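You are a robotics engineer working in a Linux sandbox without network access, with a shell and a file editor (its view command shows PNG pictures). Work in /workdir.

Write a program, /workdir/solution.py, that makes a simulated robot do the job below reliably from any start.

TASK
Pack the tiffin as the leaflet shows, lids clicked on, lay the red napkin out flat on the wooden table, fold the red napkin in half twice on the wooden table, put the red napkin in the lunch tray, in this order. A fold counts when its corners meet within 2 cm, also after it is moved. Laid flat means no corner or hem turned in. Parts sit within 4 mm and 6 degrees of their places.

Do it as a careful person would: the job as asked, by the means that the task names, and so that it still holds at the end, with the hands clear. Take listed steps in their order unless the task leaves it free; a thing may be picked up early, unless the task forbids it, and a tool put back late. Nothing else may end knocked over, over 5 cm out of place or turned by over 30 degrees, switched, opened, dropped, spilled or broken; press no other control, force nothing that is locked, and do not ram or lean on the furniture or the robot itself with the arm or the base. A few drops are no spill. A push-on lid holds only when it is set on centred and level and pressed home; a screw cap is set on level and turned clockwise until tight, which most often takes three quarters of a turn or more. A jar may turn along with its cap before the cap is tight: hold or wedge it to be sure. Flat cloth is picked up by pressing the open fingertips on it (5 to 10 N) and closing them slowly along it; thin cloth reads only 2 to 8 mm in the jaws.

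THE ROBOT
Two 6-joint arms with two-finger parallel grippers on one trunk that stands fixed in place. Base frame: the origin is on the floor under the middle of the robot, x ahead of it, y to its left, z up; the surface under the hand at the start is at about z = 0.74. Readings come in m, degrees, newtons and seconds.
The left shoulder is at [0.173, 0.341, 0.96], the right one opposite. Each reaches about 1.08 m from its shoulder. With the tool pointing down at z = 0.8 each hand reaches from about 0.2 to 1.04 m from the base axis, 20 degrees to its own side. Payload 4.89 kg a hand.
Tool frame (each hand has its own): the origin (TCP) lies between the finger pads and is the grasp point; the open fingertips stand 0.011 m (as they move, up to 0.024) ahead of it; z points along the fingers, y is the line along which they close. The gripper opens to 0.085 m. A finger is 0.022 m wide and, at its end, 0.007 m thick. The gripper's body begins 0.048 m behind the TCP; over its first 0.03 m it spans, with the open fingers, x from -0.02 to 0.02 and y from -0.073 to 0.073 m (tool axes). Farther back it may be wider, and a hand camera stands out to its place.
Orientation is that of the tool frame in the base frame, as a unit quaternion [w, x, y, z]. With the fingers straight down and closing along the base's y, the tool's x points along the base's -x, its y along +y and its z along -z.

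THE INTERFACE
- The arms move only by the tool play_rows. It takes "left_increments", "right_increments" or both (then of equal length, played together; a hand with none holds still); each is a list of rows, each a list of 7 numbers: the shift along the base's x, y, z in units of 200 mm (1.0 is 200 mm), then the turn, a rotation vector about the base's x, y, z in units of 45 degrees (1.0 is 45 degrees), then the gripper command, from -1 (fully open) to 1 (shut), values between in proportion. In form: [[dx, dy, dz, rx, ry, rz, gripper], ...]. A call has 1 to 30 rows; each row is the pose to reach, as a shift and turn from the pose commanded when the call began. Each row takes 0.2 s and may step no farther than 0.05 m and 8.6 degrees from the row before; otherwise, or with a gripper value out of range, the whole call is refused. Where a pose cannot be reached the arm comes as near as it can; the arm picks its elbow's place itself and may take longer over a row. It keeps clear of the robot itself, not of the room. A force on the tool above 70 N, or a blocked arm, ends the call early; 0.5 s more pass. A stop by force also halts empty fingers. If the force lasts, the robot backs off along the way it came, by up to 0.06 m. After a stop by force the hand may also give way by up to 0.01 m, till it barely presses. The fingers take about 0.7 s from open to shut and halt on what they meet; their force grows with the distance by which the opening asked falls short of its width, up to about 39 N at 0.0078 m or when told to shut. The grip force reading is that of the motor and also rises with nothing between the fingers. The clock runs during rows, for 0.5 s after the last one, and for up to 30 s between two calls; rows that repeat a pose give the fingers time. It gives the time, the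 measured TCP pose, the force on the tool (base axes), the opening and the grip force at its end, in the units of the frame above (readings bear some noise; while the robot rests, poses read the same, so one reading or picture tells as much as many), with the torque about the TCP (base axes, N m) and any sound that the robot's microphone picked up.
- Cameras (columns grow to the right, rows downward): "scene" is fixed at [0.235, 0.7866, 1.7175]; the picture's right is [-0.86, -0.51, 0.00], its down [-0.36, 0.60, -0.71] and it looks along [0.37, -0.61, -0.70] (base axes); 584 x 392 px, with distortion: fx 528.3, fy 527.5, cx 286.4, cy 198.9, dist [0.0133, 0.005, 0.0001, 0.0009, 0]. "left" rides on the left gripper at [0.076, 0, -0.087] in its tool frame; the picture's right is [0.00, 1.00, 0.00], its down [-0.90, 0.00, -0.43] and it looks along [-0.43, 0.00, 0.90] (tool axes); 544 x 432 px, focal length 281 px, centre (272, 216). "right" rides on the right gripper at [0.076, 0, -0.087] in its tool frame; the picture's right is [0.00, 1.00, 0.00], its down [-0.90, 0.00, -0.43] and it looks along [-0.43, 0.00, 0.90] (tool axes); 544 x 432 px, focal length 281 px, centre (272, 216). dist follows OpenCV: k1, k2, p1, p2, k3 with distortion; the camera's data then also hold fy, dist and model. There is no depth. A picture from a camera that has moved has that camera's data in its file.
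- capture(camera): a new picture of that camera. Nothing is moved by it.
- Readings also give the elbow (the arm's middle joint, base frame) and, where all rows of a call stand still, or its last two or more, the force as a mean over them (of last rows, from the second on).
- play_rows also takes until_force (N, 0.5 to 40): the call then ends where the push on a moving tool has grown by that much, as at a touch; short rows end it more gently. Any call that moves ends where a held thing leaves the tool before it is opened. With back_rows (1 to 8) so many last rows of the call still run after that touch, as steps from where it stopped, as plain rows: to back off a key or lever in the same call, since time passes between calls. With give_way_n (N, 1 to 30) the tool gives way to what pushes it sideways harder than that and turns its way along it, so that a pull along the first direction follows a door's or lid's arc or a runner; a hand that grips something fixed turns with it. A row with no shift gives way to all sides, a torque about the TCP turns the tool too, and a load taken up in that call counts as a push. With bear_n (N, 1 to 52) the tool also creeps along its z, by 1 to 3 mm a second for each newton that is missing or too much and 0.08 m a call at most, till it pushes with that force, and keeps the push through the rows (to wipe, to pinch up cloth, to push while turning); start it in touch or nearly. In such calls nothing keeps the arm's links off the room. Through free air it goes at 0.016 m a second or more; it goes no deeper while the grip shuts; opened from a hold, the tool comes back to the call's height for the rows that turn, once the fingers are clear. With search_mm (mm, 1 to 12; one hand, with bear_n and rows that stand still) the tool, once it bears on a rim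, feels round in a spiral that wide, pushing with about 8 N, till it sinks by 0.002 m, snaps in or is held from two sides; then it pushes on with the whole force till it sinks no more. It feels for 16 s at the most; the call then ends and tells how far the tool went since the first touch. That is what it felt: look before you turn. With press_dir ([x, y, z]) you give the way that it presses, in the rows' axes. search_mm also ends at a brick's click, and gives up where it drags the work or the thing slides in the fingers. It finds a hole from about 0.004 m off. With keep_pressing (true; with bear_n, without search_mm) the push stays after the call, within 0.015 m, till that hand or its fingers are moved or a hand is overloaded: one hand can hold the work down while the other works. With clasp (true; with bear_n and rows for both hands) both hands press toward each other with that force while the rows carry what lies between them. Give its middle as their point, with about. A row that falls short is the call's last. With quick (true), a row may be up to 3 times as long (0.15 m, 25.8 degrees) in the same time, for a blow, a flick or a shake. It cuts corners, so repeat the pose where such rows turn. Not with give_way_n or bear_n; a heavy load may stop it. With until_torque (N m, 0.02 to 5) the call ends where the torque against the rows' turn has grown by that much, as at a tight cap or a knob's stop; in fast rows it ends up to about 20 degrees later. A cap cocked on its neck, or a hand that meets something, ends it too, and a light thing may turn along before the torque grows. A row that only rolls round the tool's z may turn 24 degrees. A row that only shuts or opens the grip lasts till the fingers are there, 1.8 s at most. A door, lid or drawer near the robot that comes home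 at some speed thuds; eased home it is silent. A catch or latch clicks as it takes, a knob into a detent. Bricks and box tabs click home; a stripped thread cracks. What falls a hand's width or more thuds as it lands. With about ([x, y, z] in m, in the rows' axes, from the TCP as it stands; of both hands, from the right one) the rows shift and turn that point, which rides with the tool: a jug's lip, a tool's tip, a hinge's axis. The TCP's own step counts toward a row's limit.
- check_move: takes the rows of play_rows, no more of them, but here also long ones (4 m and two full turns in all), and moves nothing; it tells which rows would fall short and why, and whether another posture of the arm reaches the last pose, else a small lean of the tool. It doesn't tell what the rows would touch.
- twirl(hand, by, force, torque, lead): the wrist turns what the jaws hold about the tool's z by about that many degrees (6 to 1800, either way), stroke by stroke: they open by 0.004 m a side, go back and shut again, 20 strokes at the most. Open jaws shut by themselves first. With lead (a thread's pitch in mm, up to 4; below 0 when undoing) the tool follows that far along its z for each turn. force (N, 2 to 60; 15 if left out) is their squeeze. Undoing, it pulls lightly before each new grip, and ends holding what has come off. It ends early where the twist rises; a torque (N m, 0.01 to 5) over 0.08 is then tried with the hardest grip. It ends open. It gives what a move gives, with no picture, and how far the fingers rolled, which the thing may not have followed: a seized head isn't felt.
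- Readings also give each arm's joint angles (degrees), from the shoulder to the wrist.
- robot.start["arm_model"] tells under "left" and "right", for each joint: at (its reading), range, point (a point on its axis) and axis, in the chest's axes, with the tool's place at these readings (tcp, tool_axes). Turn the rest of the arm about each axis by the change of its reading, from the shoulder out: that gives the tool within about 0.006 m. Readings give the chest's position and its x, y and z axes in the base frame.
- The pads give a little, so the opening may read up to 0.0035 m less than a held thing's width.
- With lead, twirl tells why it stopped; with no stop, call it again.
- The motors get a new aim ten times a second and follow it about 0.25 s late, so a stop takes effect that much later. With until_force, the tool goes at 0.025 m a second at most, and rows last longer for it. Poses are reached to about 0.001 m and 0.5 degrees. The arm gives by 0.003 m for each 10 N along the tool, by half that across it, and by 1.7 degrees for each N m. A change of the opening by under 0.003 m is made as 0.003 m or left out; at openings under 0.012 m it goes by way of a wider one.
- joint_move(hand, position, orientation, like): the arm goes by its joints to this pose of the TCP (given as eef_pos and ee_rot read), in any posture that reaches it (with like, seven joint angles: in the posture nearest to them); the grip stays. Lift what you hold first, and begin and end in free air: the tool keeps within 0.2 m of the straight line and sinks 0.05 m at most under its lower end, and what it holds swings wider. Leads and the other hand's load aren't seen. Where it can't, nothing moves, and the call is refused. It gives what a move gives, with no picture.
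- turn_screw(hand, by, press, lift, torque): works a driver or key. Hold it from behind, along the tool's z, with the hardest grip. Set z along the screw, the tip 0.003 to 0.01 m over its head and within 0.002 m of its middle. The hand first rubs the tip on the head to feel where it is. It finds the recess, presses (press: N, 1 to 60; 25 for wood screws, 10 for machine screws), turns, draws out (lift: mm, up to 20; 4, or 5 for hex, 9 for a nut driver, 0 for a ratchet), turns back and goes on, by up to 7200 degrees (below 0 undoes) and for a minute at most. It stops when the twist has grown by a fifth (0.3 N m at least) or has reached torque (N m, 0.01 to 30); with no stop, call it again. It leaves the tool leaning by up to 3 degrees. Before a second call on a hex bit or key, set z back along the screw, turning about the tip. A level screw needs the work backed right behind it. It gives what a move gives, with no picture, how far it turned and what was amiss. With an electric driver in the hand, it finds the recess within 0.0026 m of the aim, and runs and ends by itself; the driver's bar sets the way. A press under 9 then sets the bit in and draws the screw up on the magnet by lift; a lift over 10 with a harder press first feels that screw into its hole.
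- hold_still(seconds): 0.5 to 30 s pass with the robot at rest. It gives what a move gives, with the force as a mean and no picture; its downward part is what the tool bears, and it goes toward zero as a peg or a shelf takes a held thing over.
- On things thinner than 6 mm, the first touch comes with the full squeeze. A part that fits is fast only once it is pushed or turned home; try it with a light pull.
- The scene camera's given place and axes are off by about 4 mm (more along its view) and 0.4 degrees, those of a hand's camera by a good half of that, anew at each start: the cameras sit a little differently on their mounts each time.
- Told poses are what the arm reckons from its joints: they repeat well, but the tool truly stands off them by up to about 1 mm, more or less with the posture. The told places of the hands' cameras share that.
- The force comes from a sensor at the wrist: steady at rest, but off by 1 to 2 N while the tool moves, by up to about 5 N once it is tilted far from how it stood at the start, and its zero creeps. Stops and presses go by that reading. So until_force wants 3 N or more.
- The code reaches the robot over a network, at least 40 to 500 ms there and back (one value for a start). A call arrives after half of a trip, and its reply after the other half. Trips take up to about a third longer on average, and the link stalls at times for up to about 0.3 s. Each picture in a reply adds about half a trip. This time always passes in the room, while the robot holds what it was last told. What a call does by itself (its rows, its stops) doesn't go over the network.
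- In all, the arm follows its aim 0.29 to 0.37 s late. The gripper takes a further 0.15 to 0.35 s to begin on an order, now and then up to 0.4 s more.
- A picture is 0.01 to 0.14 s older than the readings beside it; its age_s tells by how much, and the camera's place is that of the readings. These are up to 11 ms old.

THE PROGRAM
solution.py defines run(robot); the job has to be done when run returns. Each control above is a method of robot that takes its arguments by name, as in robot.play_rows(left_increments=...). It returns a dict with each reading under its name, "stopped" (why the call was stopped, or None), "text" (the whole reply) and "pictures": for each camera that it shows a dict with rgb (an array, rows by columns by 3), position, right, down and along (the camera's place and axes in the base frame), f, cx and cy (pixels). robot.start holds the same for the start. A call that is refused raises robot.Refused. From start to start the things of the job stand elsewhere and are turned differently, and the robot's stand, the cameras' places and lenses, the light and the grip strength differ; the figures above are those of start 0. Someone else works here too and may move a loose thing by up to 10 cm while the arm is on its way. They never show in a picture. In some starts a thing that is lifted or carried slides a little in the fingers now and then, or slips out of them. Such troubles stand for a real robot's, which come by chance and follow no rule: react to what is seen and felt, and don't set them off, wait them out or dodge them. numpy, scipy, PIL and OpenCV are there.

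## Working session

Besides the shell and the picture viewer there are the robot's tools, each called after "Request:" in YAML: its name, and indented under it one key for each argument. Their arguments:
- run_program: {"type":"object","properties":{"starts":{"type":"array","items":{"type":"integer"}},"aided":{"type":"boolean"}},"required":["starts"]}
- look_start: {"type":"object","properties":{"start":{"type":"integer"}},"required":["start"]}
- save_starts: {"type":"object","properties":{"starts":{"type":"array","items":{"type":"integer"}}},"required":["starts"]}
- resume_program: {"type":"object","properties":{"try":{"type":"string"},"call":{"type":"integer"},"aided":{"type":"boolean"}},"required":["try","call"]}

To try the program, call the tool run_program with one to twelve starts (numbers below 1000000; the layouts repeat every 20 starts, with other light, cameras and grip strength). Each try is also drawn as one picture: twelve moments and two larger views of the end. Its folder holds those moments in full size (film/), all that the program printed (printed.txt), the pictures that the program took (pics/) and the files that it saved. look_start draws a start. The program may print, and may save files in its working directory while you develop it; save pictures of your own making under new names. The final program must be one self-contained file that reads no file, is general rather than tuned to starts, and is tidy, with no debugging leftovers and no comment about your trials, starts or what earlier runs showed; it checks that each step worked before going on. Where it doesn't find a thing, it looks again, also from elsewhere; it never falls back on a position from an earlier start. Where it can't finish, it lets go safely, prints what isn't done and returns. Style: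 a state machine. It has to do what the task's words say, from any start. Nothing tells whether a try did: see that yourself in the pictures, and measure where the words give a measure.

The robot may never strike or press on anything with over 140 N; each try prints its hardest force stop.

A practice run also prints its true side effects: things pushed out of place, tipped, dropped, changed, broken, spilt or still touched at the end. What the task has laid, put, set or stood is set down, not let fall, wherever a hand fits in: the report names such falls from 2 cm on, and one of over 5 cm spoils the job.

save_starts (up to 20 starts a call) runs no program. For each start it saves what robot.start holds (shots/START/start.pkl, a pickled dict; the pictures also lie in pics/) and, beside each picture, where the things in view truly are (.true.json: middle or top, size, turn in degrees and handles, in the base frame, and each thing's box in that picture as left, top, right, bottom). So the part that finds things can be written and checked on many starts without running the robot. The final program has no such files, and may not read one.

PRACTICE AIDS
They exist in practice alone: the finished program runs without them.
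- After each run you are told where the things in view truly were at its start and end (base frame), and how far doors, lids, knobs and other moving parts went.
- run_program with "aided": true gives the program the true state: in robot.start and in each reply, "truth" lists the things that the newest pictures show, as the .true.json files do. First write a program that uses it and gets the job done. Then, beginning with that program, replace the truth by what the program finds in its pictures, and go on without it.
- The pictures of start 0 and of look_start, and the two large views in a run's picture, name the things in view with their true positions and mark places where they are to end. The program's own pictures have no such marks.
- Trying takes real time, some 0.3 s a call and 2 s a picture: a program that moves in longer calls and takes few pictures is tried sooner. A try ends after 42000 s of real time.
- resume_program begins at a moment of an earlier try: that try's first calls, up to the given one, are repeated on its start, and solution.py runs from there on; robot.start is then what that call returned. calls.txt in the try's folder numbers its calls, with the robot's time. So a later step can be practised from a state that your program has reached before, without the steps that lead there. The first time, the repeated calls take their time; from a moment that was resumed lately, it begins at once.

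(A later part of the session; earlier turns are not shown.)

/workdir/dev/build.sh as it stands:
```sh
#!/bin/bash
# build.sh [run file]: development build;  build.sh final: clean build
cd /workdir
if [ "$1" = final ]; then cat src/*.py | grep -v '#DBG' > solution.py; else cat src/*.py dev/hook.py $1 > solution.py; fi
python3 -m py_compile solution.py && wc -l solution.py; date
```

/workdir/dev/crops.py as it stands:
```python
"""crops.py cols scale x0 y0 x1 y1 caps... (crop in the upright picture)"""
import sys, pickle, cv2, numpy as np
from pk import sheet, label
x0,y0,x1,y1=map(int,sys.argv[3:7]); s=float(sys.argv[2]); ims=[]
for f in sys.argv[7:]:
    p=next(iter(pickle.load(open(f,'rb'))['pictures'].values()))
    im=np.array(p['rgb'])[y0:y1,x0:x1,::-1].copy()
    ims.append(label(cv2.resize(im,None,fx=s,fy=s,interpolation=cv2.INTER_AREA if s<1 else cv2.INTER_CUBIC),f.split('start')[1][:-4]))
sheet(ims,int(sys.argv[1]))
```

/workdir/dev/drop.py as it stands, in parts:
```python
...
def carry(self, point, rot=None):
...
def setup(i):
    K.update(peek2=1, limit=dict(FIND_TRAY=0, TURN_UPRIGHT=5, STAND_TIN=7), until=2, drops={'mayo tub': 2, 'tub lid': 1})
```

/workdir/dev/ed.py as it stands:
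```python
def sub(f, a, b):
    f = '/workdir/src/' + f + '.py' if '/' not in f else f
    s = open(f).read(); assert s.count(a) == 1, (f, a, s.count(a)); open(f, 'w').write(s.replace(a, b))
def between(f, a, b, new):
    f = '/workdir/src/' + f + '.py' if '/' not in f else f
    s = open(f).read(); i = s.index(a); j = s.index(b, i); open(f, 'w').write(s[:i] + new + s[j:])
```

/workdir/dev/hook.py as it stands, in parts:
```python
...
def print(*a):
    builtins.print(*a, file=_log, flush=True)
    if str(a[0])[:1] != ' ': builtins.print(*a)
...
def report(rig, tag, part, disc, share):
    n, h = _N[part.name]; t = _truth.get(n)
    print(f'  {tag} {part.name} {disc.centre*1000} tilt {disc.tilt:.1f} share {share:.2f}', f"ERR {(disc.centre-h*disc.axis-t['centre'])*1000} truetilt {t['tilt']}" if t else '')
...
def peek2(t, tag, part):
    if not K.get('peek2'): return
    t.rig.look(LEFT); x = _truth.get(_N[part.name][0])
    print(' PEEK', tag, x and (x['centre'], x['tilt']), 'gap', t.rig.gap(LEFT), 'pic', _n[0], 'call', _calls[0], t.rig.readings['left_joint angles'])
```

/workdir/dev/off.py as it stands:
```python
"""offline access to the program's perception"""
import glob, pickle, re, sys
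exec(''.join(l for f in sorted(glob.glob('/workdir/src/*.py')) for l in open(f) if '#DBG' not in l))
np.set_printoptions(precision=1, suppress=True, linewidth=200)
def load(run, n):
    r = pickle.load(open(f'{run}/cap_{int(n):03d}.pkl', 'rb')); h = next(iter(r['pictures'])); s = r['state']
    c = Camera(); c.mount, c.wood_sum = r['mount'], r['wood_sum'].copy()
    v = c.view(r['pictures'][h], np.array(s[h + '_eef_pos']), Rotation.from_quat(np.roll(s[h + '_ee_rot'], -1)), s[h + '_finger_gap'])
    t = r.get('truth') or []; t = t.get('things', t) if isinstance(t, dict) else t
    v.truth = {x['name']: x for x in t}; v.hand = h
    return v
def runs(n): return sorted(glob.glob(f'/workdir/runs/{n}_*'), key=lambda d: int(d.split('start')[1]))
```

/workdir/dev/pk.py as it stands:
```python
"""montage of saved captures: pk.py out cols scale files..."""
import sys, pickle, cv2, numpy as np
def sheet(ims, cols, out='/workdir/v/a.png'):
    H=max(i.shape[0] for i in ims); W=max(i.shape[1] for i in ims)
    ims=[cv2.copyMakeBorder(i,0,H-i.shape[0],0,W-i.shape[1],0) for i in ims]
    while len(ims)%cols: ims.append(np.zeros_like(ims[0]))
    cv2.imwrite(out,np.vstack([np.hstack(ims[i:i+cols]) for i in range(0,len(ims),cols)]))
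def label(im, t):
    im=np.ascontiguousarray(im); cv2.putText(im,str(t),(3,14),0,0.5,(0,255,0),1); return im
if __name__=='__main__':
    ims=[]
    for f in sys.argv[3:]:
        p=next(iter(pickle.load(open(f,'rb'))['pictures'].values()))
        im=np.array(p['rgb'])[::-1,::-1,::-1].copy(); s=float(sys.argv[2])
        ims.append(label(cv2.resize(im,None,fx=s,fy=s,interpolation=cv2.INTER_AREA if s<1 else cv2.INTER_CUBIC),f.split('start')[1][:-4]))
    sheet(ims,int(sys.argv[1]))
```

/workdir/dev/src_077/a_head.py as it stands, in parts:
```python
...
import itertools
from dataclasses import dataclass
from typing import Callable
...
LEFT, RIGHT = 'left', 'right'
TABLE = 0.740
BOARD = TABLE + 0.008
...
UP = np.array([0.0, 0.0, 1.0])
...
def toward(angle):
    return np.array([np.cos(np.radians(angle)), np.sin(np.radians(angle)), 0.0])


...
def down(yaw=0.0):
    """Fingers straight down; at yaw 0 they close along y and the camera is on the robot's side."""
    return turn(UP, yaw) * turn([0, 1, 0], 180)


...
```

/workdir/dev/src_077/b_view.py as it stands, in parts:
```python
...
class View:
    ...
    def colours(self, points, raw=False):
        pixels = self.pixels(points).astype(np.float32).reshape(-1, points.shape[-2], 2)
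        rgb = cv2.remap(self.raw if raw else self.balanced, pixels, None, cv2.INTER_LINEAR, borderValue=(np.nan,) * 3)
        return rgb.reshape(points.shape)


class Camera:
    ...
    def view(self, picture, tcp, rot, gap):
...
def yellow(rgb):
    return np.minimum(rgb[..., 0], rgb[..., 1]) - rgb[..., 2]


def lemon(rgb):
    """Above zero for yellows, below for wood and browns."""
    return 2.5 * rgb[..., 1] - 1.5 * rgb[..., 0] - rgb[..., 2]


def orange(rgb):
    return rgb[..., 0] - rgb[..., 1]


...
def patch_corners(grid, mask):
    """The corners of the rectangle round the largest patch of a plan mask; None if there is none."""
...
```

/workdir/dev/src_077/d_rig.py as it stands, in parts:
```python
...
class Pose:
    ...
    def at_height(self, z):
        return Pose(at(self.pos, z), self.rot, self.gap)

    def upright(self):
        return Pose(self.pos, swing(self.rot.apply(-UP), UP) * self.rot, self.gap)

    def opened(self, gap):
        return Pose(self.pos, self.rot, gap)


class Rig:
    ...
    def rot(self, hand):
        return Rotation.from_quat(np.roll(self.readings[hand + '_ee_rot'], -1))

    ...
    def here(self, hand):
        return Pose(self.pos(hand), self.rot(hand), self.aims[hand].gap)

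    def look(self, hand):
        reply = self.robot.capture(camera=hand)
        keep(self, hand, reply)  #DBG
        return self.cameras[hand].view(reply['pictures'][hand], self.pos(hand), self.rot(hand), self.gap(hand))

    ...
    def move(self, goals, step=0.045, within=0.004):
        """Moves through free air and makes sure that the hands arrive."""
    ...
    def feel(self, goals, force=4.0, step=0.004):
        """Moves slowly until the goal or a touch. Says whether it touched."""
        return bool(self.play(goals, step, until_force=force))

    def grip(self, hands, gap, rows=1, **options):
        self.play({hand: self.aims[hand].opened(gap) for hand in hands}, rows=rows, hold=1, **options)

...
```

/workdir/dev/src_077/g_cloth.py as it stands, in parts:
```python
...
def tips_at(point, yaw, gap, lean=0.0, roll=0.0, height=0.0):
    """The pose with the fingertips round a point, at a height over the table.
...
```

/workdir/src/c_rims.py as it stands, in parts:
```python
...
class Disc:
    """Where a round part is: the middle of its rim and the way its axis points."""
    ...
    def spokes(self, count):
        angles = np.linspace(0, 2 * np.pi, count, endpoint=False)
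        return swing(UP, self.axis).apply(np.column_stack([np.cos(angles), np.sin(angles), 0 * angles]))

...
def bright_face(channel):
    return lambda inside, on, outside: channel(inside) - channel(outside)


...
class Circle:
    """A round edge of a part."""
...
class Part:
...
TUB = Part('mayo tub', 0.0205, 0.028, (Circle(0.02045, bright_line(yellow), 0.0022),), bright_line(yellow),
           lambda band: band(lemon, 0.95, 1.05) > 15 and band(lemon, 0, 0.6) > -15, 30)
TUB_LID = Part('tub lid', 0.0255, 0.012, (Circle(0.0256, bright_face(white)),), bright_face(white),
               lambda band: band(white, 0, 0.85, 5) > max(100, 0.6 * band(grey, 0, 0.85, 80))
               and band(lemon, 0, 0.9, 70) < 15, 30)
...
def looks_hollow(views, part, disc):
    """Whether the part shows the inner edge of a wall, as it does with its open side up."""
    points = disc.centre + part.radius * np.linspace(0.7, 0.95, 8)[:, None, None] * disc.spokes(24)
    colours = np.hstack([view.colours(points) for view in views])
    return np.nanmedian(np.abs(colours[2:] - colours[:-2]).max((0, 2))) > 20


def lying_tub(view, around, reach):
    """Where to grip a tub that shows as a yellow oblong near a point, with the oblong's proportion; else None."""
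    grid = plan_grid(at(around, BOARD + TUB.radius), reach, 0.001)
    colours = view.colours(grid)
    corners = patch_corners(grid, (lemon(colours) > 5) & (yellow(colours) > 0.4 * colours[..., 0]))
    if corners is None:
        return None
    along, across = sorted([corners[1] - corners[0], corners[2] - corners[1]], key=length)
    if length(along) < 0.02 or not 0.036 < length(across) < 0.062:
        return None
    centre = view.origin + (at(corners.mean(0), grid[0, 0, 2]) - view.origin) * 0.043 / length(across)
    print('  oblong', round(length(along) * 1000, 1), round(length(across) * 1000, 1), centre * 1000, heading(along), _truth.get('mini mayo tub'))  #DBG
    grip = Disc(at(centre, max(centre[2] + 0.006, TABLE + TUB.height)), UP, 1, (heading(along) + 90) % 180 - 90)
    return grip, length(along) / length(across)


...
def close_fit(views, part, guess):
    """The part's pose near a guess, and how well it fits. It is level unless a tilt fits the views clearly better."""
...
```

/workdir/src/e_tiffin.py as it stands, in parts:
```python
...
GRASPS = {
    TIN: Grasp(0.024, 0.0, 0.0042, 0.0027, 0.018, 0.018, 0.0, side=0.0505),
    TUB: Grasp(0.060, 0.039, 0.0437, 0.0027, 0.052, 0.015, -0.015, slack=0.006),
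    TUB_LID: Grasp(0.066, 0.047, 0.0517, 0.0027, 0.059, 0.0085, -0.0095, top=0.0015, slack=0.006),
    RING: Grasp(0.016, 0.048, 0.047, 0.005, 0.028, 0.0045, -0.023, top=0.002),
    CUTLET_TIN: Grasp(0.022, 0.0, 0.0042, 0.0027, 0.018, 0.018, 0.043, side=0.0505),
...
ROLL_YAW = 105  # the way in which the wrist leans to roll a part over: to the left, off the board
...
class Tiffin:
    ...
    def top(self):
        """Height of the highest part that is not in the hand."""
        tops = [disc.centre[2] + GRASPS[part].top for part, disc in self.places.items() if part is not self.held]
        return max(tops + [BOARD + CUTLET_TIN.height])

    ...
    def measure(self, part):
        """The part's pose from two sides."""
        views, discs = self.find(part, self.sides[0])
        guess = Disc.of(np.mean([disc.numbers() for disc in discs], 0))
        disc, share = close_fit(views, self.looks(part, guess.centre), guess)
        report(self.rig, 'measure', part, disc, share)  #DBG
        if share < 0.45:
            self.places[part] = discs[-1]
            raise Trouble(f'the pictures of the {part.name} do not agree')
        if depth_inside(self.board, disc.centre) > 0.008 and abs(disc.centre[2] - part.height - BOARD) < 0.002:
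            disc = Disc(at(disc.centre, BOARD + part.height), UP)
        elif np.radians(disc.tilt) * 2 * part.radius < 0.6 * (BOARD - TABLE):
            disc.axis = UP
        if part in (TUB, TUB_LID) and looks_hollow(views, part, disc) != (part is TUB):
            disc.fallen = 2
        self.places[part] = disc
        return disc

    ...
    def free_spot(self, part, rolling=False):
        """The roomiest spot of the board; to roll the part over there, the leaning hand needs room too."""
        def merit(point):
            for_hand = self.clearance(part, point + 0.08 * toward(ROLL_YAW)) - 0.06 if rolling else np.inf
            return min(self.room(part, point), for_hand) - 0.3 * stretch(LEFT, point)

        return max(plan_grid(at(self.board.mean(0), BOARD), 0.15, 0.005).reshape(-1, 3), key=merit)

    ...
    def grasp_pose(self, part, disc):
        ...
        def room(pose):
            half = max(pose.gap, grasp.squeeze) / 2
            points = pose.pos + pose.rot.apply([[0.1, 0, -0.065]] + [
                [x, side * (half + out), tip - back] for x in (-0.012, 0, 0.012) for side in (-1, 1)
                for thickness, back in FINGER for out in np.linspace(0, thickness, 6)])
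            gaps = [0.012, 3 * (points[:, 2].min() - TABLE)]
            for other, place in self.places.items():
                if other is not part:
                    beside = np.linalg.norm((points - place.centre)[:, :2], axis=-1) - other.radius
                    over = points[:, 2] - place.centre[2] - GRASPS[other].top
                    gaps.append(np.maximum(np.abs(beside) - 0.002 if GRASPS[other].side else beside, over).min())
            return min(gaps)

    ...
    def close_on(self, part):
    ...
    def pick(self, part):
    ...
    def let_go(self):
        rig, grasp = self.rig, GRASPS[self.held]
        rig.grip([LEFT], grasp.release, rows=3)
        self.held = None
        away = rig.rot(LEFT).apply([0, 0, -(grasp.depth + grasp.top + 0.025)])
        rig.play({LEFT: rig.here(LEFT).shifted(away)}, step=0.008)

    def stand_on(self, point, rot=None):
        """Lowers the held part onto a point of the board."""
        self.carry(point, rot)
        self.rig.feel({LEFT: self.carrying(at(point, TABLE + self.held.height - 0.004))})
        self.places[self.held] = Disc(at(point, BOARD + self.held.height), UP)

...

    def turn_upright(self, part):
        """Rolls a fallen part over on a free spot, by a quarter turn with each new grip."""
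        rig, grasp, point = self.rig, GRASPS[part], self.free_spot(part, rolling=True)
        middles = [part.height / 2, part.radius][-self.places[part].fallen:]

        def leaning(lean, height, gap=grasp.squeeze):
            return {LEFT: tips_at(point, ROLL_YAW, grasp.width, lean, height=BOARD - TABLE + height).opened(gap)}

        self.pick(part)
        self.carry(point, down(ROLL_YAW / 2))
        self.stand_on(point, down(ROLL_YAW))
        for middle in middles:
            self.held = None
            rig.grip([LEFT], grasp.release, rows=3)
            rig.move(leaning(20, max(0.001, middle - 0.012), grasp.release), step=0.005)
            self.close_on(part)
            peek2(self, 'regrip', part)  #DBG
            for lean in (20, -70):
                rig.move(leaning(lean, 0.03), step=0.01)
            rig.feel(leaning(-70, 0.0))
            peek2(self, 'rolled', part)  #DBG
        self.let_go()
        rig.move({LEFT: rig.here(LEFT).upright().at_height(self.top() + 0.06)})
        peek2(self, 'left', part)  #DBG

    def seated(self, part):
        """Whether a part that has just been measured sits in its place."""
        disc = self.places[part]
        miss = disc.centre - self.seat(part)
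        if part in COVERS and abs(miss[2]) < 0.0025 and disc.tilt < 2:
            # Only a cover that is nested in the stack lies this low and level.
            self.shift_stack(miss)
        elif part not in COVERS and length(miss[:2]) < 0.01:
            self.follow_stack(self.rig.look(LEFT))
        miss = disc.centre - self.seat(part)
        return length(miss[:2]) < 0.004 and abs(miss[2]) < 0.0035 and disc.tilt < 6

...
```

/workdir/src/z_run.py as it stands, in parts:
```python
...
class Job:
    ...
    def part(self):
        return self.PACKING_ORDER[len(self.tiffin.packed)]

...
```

```bash
cd /workdir && for s in 0 1 2 4 5 6 7 9 11 14 18 19; do echo "== $s"; grep -E " DROP|PEEK left|oblong|TURN_UP" runs/079_start$s/log.txt | sed -E "s/\{'name': 'mini mayo tub', 'centre': (\[[^]]*\]).*'tilt': ([0-9]+).*/TRUE \1 \2/; s/gap 0.*//; s/([0-9]\.[0-9])[0-9]{6,}/\1/" | cut -c1-110 | head -$([ $s = 19 -o $s = 1 -o $s = 5 ] && echo 22 || echo 12); done
```

```text
== 0
 DROP mayo tub 2/7 [-81.  65.  14.] 180 call 28
 STATE TURN_UPRIGHT 0 61.9 call 38
 PEEK left ([0.584, 0.403, 0.762], 0) 
 DROP mayo tub 7/9 [ 1. -1. 18.] 0 call 78
 DROP tub lid 5/7 [-34.   3.  30.] 90 call 109
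== 1
 DROP mayo tub 6/9 [-1.  0. 18.] 180 call 28
  oblong 44.0 47.0 [566.7 133.4 804.3] 0.0 TRUE [0.575, 0.12, 0.766] 180
  oblong 25.5 43.8 [582.4 126.6 772.1] 45.0 TRUE [0.575, 0.12, 0.766] 180
  oblong 20.5 40.7 [582.1 132.1 757.7] 60.0 TRUE [0.575, 0.12, 0.766] 180
 STATE TURN_UPRIGHT 0 93.8 call 49
  oblong 44.0 47.0 [565.7 133.3 804.3] 0.0 TRUE [0.575, 0.12, 0.766] 180
  oblong 25.3 44.7 [582.8 126.2 775.6] 41.9 TRUE [0.575, 0.12, 0.766] 180
  oblong 23.8 43.8 [581.3 129.8 771.9] 60.2 TRUE [0.575, 0.12, 0.766] 180
 STATE TURN_UPRIGHT 0 133.0 call 69
 PEEK left ([0.485, 0.233, 0.77], 90) 
  oblong 29.8 42.7 [487.6 231.4 765.4] -75.9 TRUE [0.485, 0.233, 0.77] 90
  oblong 31.4 43.0 [485.8 233.6 768.3] -75.0 TRUE [0.485, 0.233, 0.77] 90
  oblong 31.0 43.2 [486.2 232.9 769.2] -75.9 TRUE [0.485, 0.233, 0.77] 90
 STATE TURN_UPRIGHT 0 246.8 call 127
 PEEK left ([0.483, 0.24, 0.762], 180) 
 STATE TURN_UPRIGHT 0 302.9 call 150
 PEEK left ([0.484, 0.24, 0.762], 0) 
 DROP mayo tub 3/8 [-51.  65.  14.] 0 call 190
 DROP tub lid 2/6 [-108.   -7.    7.] 180 call 236
 STATE TURN_UPRIGHT 1 754.7 call 350
 PEEK left ([0.483, 0.234, 0.755], 0) 
== 2
 DROP mayo tub 8/10 [ 11. -11.  28.] 171 call 28
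 STATE TURN_UPRIGHT 0 68.8 call 42
 PEEK left ([0.541, 0.319, 0.762], 0) 
 DROP mayo tub 5/9 [ 3. -1. 18.] 180 call 82
 STATE TURN_UPRIGHT 0 166.7 call 96
 PEEK left ([0.541, 0.319, 0.762], 0) 
 DROP tub lid 5/9 [-87.  58.   7.] 180 call 159
 STATE TURN_UPRIGHT 1 300.5 call 173
 PEEK left ([0.536, 0.293, 0.755], 0) 
== 4
 DROP mayo tub 5/10 [-45.  61.  14.] 0 call 28
 DROP mayo tub 0/4 [-58.  76.  14.] 180 call 51
 STATE TURN_UPRIGHT 0 110.7 call 61
 PEEK left ([0.633, 0.293, 0.762], 0) 
 DROP tub lid 3/8 [-105.   -3.    7.] 0 call 125
== 5
 DROP mayo tub 4/7 [-0. -1. 18.] 180 call 43
  oblong 48.0 52.0 [680.7 297.  832.1] 90.0 TRUE [0.725, 0.276, 0.766] 180
  oblong 27.0 45.0 [715.6 277.6 776.7] 0.0 TRUE [0.725, 0.276, 0.766] 180
  oblong 38.3 44.3 [726.7 279.3 774. ] 50.1 TRUE [0.725, 0.276, 0.766] 180
  oblong 26.8 49.2 [693.5 250.5 815.1] 88.8 TRUE [0.725, 0.276, 0.766] 180
  oblong 23.4 39.8 [729.6 266.6 753.4] -76.3 TRUE [0.725, 0.276, 0.766] 180
  oblong 30.0 44.3 [725.8 278.1 773.9] 63.4 TRUE [0.725, 0.276, 0.766] 180
 STATE TURN_UPRIGHT 0 121.0 call 72
 PEEK left ([0.634, 0.39, 0.77], 90) 
  oblong 32.0 46.9 [619.8 381.5 803.3] -72.8 TRUE [0.634, 0.39, 0.77] 90
  oblong 31.2 43.4 [634.3 390.6 770. ] -75.0 TRUE [0.634, 0.39, 0.77] 90
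  oblong 31.2 43.2 [633.9 390.1 769.2] -75.0 TRUE [0.634, 0.39, 0.77] 90
 STATE TURN_UPRIGHT 0 221.3 call 126
 PEEK left ([0.631, 0.396, 0.762], 180) 
 STATE TURN_UPRIGHT 0 273.5 call 149
 PEEK left ([0.632, 0.396, 0.762], 0) 
 DROP mayo tub 4/8 [-89.  78.  22.] 90 call 189
  oblong 30.5 46.1 [625.3 349.2 796.8] -53.5 TRUE [0.636, 0.355, 0.77] 90
  oblong 31.0 42.6 [636.7 355.9 766.9] -50.1 TRUE [0.636, 0.355, 0.77] 90
  oblong 31.1 42.9 [636.1 355.8 768. ] -50.1 TRUE [0.636, 0.355, 0.77] 90
 STATE TURN_UPRIGHT 0 430.2 call 234
 PEEK left ([0.631, 0.397, 0.762], 0) 
== 6
 DROP mayo tub 6/8 [-0. -0. 18.] 0 call 28
 DROP tub lid 3/8 [-101.   -9.    7.] 0 call 57
== 7
 DROP mayo tub 2/6 [-88.  51.  14.] 180 call 28
 STATE TURN_UPRIGHT 0 64.6 call 38
 PEEK left ([0.528, 0.305, 0.762], 0) 
 DROP mayo tub 4/8 [-45.  60.  14.] 0 call 78
 DROP tub lid 4/8 [-89.  18.   7.] 0 call 124
== 9
 DROP mayo tub 5/7 [ 2. -0. 18.] 0 call 28
 DROP tub lid 6/8 [-85.  47.   7.] 0 call 57
== 11
 DROP mayo tub 6/10 [-39.  61.  22.] 90 call 28
  oblong 33.1 42.8 [540.3 273.9 766.8] -59.7 TRUE [0.538, 0.277, 0.77] 90
  oblong 32.3 42.7 [537.8 276.6 767.3] -57.9 TRUE [0.538, 0.277, 0.77] 90
  oblong 32.2 42.7 [537.8 276.4 767.2] -59.0 TRUE [0.538, 0.277, 0.77] 90
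 STATE TURN_UPRIGHT 0 114.0 call 71
 PEEK left ([0.474, 0.36, 0.762], 0) 
 DROP mayo tub 4/9 [-52.  72.  14.] 0 call 103
 DROP tub lid 2/4 [-99.  47.   7.] 0 call 149
== 14
 DROP mayo tub 7/12 [-42.  63.  14.] 0 call 34
== 18
 DROP mayo tub 6/8 [-16.  12.  28.] 0 call 28
 DROP tub lid 3/6 [-25.  27.  30.] 97 call 89
== 19
 DROP mayo tub 7/10 [-0. -1. 18.] 180 call 30
  oblong 40.5 44.9 [569.8 172.4 786.5] 33.6 TRUE [0.576, 0.169, 0.766] 180
  oblong 31.8 44.6 [580.2 174.2 775.1] 49.5 TRUE [0.576, 0.169, 0.766] 180
  oblong 26.9 43.2 [581.2 176.3 769.6] 54.6 TRUE [0.576, 0.169, 0.766] 180
 STATE TURN_UPRIGHT 0 107.7 call 51
 PEEK left ([0.483, 0.286, 0.77], 90) 
  oblong 36.6 42.4 [482.6 281.2 763.5] -77.0 TRUE [0.483, 0.286, 0.77] 90
  oblong 30.6 42.9 [482.9 286.8 768.2] -75.9 TRUE [0.483, 0.286, 0.77] 90
  oblong 30.5 42.9 [482.8 286.1 768.1] -75.0 TRUE [0.483, 0.286, 0.77] 90
 STATE TURN_UPRIGHT 0 231.3 call 110
 PEEK left ([0.481, 0.295, 0.762], 180) 
 STATE TURN_UPRIGHT 0 290.0 call 133
 PEEK left ([0.481, 0.293, 0.762], 0) 
 DROP mayo tub 4/8 [ -70.   80. -734.] 0 call 173
```

```bash
cd /workdir && grep -h "measure mayo tub" runs/079_*/log.txt | grep -v "truetilt [0-9]$" | cut -c1-130; grep -A22 " DROP" runs/079_start14/log.txt | tail -12 | cut -c1-150
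```

```text
  measure mayo tub [594.9 334.4 773. ] tilt 0.3 share 0.60 ERR [-0.2  0.4 -3. ] truetilt 180
  measure mayo tub [575.8 123.8 768.7] tilt 0.1 share 0.07 ERR [  0.8   3.8 -11.3] truetilt 180
  measure mayo tub [576.5 120.1 772.6] tilt 0.1 share 0.18 ERR [ 1.5  0.1 -7.4] truetilt 180
  measure mayo tub [483.5 240.8 772.7] tilt 0.2 share 0.72 ERR [ 0.4  0.9 -3.3] truetilt 180
  measure mayo tub [576.4 169.1 777.6] tilt 0.2 share 0.27 ERR [ 0.3  0.1 -2.4] truetilt 180
  measure mayo tub [480.4 295.3 773.4] tilt 0.2 share 0.87 ERR [-0.6  0.3 -2.6] truetilt 180
  measure mayo tub [633.9 161.1 789.9] tilt 21.3 share 0.55 ERR [2.6 0.1 0.8] truetilt 171
  measure mayo tub [628.3 169.2 775.6] tilt 9.3 share 0.60 ERR [-1.7  0.2 -4.2] truetilt 180
  measure mayo tub [665.3 245.8 772.2] tilt 12.6 share 0.90 ERR [ 1.9 -0.8 -3.4] truetilt 180
  measure mayo tub [576.8 424.7 771.4] tilt 17.4 share 0.77 ERR [-0.1  0.1 -0.9] truetilt 18
  measure mayo tub [725.2 276.8 774.3] tilt 0.1 share 0.20 ERR [ 0.1  0.7 -5.7] truetilt 180
  measure mayo tub [630.2 396.5 772.5] tilt 0.1 share 0.85 ERR [-0.9  0.5 -3.5] truetilt 180
  measure mayo tub [535.1 227.6 772.3] tilt 0.5 share 0.75 ERR [ 0.  -0.3 -3.6] truetilt 180
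      t=74.7 l p=[0.5493, 0.453, 0.8533] e=[ 0.2  0.5 -0.2] F=[0.6, 0.0, 0.3] g=0.0852/0.0    
  pic 17 left
      t=76.6 l p=[0.5098, 0.4529, 1.0198] e=[ 0.7  0.4 -0.2] F=[0.5, 0.3, -0.2] g=0.0852/0.0    
  pic 18 left
      t=79.2 l p=[0.6609, 0.3228, 0.8546] e=[ 0.1 -0.2 -0.7] F=[-0.2, 0.1, 0.1] g=0.0852/0.1    
  pic 19 left
      t=82.6 l p=[0.6433, 0.3619, 0.855] e=[ 0.4  0.4 -0.3] F=[0.2, 0.0, 0.2] g=0.0852/0.2    
  pic 20 left
  measure mayo tub [634.  331.9 774.7] tilt 0.4 share 1.00 ERR [ 0.1 -0.  -1.3] truetilt 0
 STATE PUT_PART 0 82.6 call 48
      t=85.0 l p=[0.6343, 0.3326, 0.8326] e=[ 0.3  0.7 -0.6] F=[0.2, 0.7, 0.0] g=0.0595/0.1    
      t=88.0 l p=[0.6345, 0.3323, 0.7821] e=[ 0.5  0.4 -1.1] F=[0.1, -0.2, 0.1] g=0.0595/0.1 {'until_force': 4.0}   
```

```bash
cd /workdir/dev && cat > t1.py <<'E'
from off import *
for r in ['069','075','076','079']:
  for run in runs(r):
    n=0; k=0
    for l in open(run+'/log.txt'):
        m=re.match(r'  pic (\d+)',l)
        if m: n=int(m[1])
        m=re.match(r'  measure (mayo tub) \[([^\]]*)\] tilt ([\d.]+) share ([\d.]+).*truetilt (\d+)',l)
        if m and int(m[5])>170 and k<2:
            k+=1
            V=[load(run,j) for j in (n-1,n)]; t=np.array(V[0].truth['mini mayo tub']['centre'])+0.014*UP
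            g=Disc(np.array(m[2].split(),float)/1000,UP); o=f'{run[-11:]} {n} {m[4]} {looks_hollow(V,TUB,g)} '
            for c in (Circle(0.021,any_border),Circle(0.0215,bright_face(yellow))):
                P=Part('x',0.021,0.028,(c,),None,None,0)
                d,s=close_fit(V,P,g); o+=f'| {(d.centre-t)*1000} {d.tilt:.0f} {s:.2f} '
            print(o)
E
python3 t1.py
```

```text
069_start10 20 0.82 False | [-0.8 -0.6 -0.3] 6 0.75 | [-1.8 -0.3 -2.2] 1 0.82 
075_start52 23 0.50 False | [-0.3  0.5 -0.6] 0 0.63 | [-0.1  0.6 -2.6] 0 0.68 
075_start52 28 0.87 False | [-0.1  0.1 -1.1] 0 0.73 | [-0.5  0.7 -4.2] 12 0.78 
/076_start1 17 0.57 False | [ 0.7  2.2 -2. ] 0 0.63 | [-0.2  2.  -1.1] 8 0.73 
/076_start1 23 0.53 False | [ 1.8  1.8 -2.8] 0 0.55 | [ 0.7  1.1 -3.8] 0 0.67 
/076_start6 23 0.48 False | [ 0.7 -1.2 -0.5] 8 0.62 | [ 0.1 -0.6 -3.8] 0 0.65 
/076_start7 15 0.75 False | [ 0.8  0.3 -1.6] 5 0.67 | [-0.3 -0.3 -2.2] 0 0.48 
076_start11 25 0.33 False | [ 1.3 -0.4 -2.7] 0 0.67 | [-0.2 -0.1 -3.1] 7 0.72 
076_start11 29 0.62 False | [ 1.  -0.7 -1. ] 7 0.68 | [ 0.1 -1.  -4.2] 0 0.78 
/079_start0 15 0.60 False | [ 0.7 -0.2 -1.2] 5 0.70 | [-0.5  0.3 -2. ] 0 0.67 
/079_start1 17 0.07 False | [ 0.3  1.4 -1.6] 0 0.70 | [ 0.5  0.1 -3.1] 0 0.35 
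/079_start1 24 0.18 False | [ 0.7 -0.7 -2.4] 4 0.67 | [ 0.5  0.2 -4.2] 0 0.47 
/079_start2 17 0.55 True | [-1.1  0.6 -1.4] 0 0.62 | [-2.2  1.5 -0.6] 20 0.60 
/079_start2 32 0.60 False | [-0.1  1.3 -0.9] 6 0.78 | [-0.   0.5 -2.9] 6 0.73 
/079_start4 23 0.90 False | [-0.9  1.2  2.5] 0 0.37 | [-0.4  0.6 -1.9] 0 0.47 
/079_start5 20 0.20 False | [-0.1  0.7  0.3] 9 0.75 | [-0.7  1.7 -1.7] 7 0.67 
/079_start5 52 0.85 False | [ 0.3  0.1 -2.1] 1 0.78 | [-0.9  0.5 -2.5] 0 0.68 
/079_start7 15 0.75 False | [ 0.6  0.1 -1.2] 4 0.78 | [-0.3 -0.2 -2.4] 0 0.48 
079_start19 18 0.27 False | [ 1.1  0.6 -0.8] 7 0.70 | [-0.2  0.6 -1.3] 7 0.63 
079_start19 48 0.87 False | [ 0.5  0.3 -0.7] 4 0.72 | [-0.7  0.4 -1.3] 0 0.62 
```

```bash
cd /workdir/dev && F=$(for s in 11 19 5 1; do grep "PEEK regrip.*, 90)" ../runs/079_start$s/log.txt | sed -E "s/.*pic ([0-9]+).*/\1/" | while read n; do printf "../runs/079_start$s/cap_%03d.pkl " $n; done; done); python3 crops.py 5 1.0 152 170 392 400 $F
```

```text
(no output)
```

View /workdir/v/a.png

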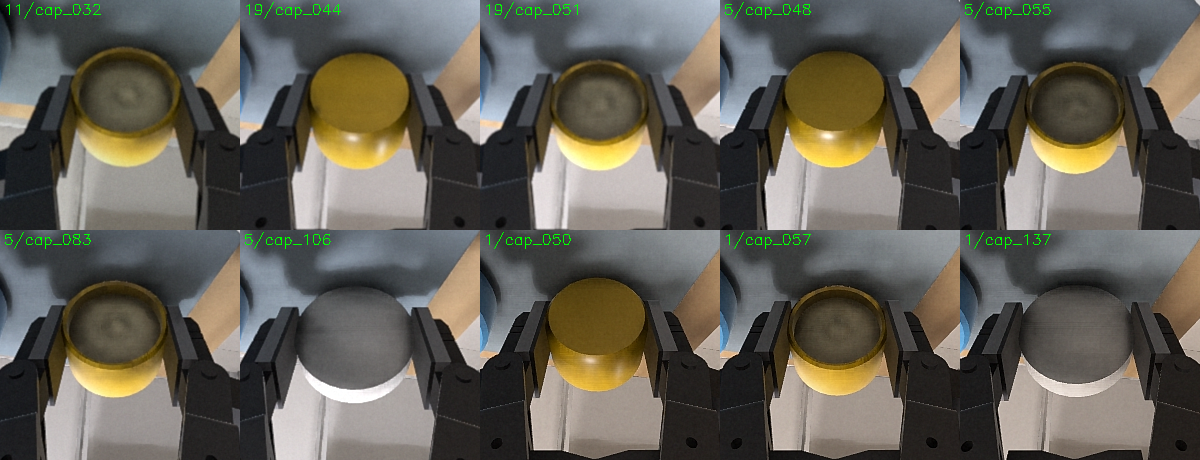

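```bash
cd /workdir/dev && cat > e1.py <<'E'
from ed import *
between('e_tiffin', '    def turn_upright(self, part):', '    def seated(', '''    def turn_upright(self, part):
        """Rolls a fallen part over on a free spot, by a quarter turn with each new grip."""
        rig, grasp, point = self.rig, GRASPS[part], self.free_spot(part, rolling=True)
        middles = [part.height / 2, grasp.width / 2][-self.places[part].fallen:]

        def leaning(lean, height, gap=grasp.squeeze):
            return {LEFT: tips_at(point, ROLL_YAW, grasp.width, lean, height=BOARD - TABLE + height).opened(gap)}

        def shows_tub_bottom():
            face = Disc(point + middles[-1] * UP - part.height / 2 * toward(ROLL_YAW), toward(ROLL_YAW))
            return deep_yellow(rig.look(LEFT).colours(face.centre + 0.007 * face.spokes(12))).mean() > 0.5

        self.pick(part)
        self.carry(point, down(ROLL_YAW / 2))
        self.stand_on(point, down(ROLL_YAW))
        for middle in middles:
            leans, height, self.held = [20, -70], max(0.001, middle - 0.012), None
            rig.grip([LEFT], grasp.release, rows=3)
            rig.move(leaning(leans[0], height, grasp.release), step=0.005)
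            if len(middles) == 1 and shows_tub_bottom():
                leans.reverse()
                rig.move(leaning(leans[0], height, grasp.release), step=0.005)
            self.close_on(part)
            peek2(self, f'regrip {leans}', part)  #DBG
            for lean in leans:
                rig.move(leaning(lean, 0.03), step=0.01)
            rig.feel(leaning(leans[1], 0.0))
            peek2(self, 'rolled', part)  #DBG
        self.let_go()
        rig.move({LEFT: rig.here(LEFT).upright().at_height(self.top() + 0.06)})
        peek2(self, 'left', part)  #DBG

''')
sub('b_view', 'def orange(rgb):', '''def deep_yellow(rgb):
    return (lemon(rgb) > 0) & (yellow(rgb) > 0.4 * rgb[..., 0])


def orange(rgb):''')
sub('c_rims', '''    colours = view.colours(grid)
    corners = patch_corners(grid, (lemon(colours) > 5) & (yellow(colours) > 0.4 * colours[..., 0]))
''', '''    corners = patch_corners(grid, deep_yellow(view.colours(grid)))
''')
sub('c_rims', "TUB_LID = Part(", "OVERTURNED_TUB = replace(TUB, circles=(Circle(0.021, any_border),))\nTUB_LID = Part(")
sub('a_head', 'import dataclass', 'import dataclass, replace')
sub('e_tiffin', '''        report(self.rig, 'measure', part''', '''        overturned = part in (TUB, TUB_LID) and looks_hollow(views, part, disc) != (part is TUB)
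        if overturned and part is TUB and share < 0.7:
            disc, share = close_fit(views, OVERTURNED_TUB, disc)
        report(self.rig, 'measure', part''')
sub('e_tiffin', '''        if part in (TUB, TUB_LID) and looks_hollow(views, part, disc) != (part is TUB):
            disc.fallen = 2
''', '''        disc.fallen = 2 * overturned
''')
sub('e_tiffin', '''            half = max(pose.gap, grasp.squeeze) / 2
            points = pose.pos + pose.rot.apply([[0.1, 0, -0.065]] + [
                [x, side * (half + out), tip - back] for x in (-0.012, 0, 0.012) for side in (-1, 1)
                for thickness, back in FINGER for out in np.linspace(0, thickness, 6)])''', '''            inner, outer = sorted([pose.gap / 2, grasp.width / 2])
            points = pose.pos + pose.rot.apply([[0.1, 0, -0.065]] + [
                [x, side * y, tip - back] for x in (-0.012, 0, 0.012) for side in (-1, 1)
                for thickness, back in FINGER for y in np.linspace(inner, outer + thickness, 9)])''')
E
python3 e1.py; cat > t2.py <<'E'
from off import *
for s,n in ((11,32),(19,44),(19,51),(5,48),(5,55),(1,50),(1,57)):
    v=load(f'../runs/079_start{s}',n); c=np.array(v.truth['mini mayo tub']['centre'])
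    f=Disc(c-0.014*toward(105),toward(105)); col=v.colours(f.centre+0.007*f.spokes(12)); print(s,n,col.mean(0),lemon(col).mean(),deep_yellow(col).mean())
E
python3 t2.py; sed -i "s/drops={'mayo tub': 2, 'tub lid': 1}/drops={'mayo tub': 4}/; s/until=2/until=1/; s/TURN_UPRIGHT=5, STAND_TIN=7/TURN_UPRIGHT=7, STAND_TIN=9/" drop.py; cd ..; dev/build.sh dev/drop.py
```

```text
11 32 [95.8 87.5 67.3] 7.7188926 0.0
19 44 [135.6 105.2  27.2] 32.29337 1.0
19 51 [101.2  92.1  71.4] 6.9460397 0.0
5 48 [103.3  81.3  23.1] 25.260078 1.0
5 55 [79.5 72.6 56.4] 5.6681247 0.0
1 50 [94.5 74.  21.6] 21.625025 1.0
1 57 [82.3 74.3 56.7] 5.6113935 0.0
1914 solution.py
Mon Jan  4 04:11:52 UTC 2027
```

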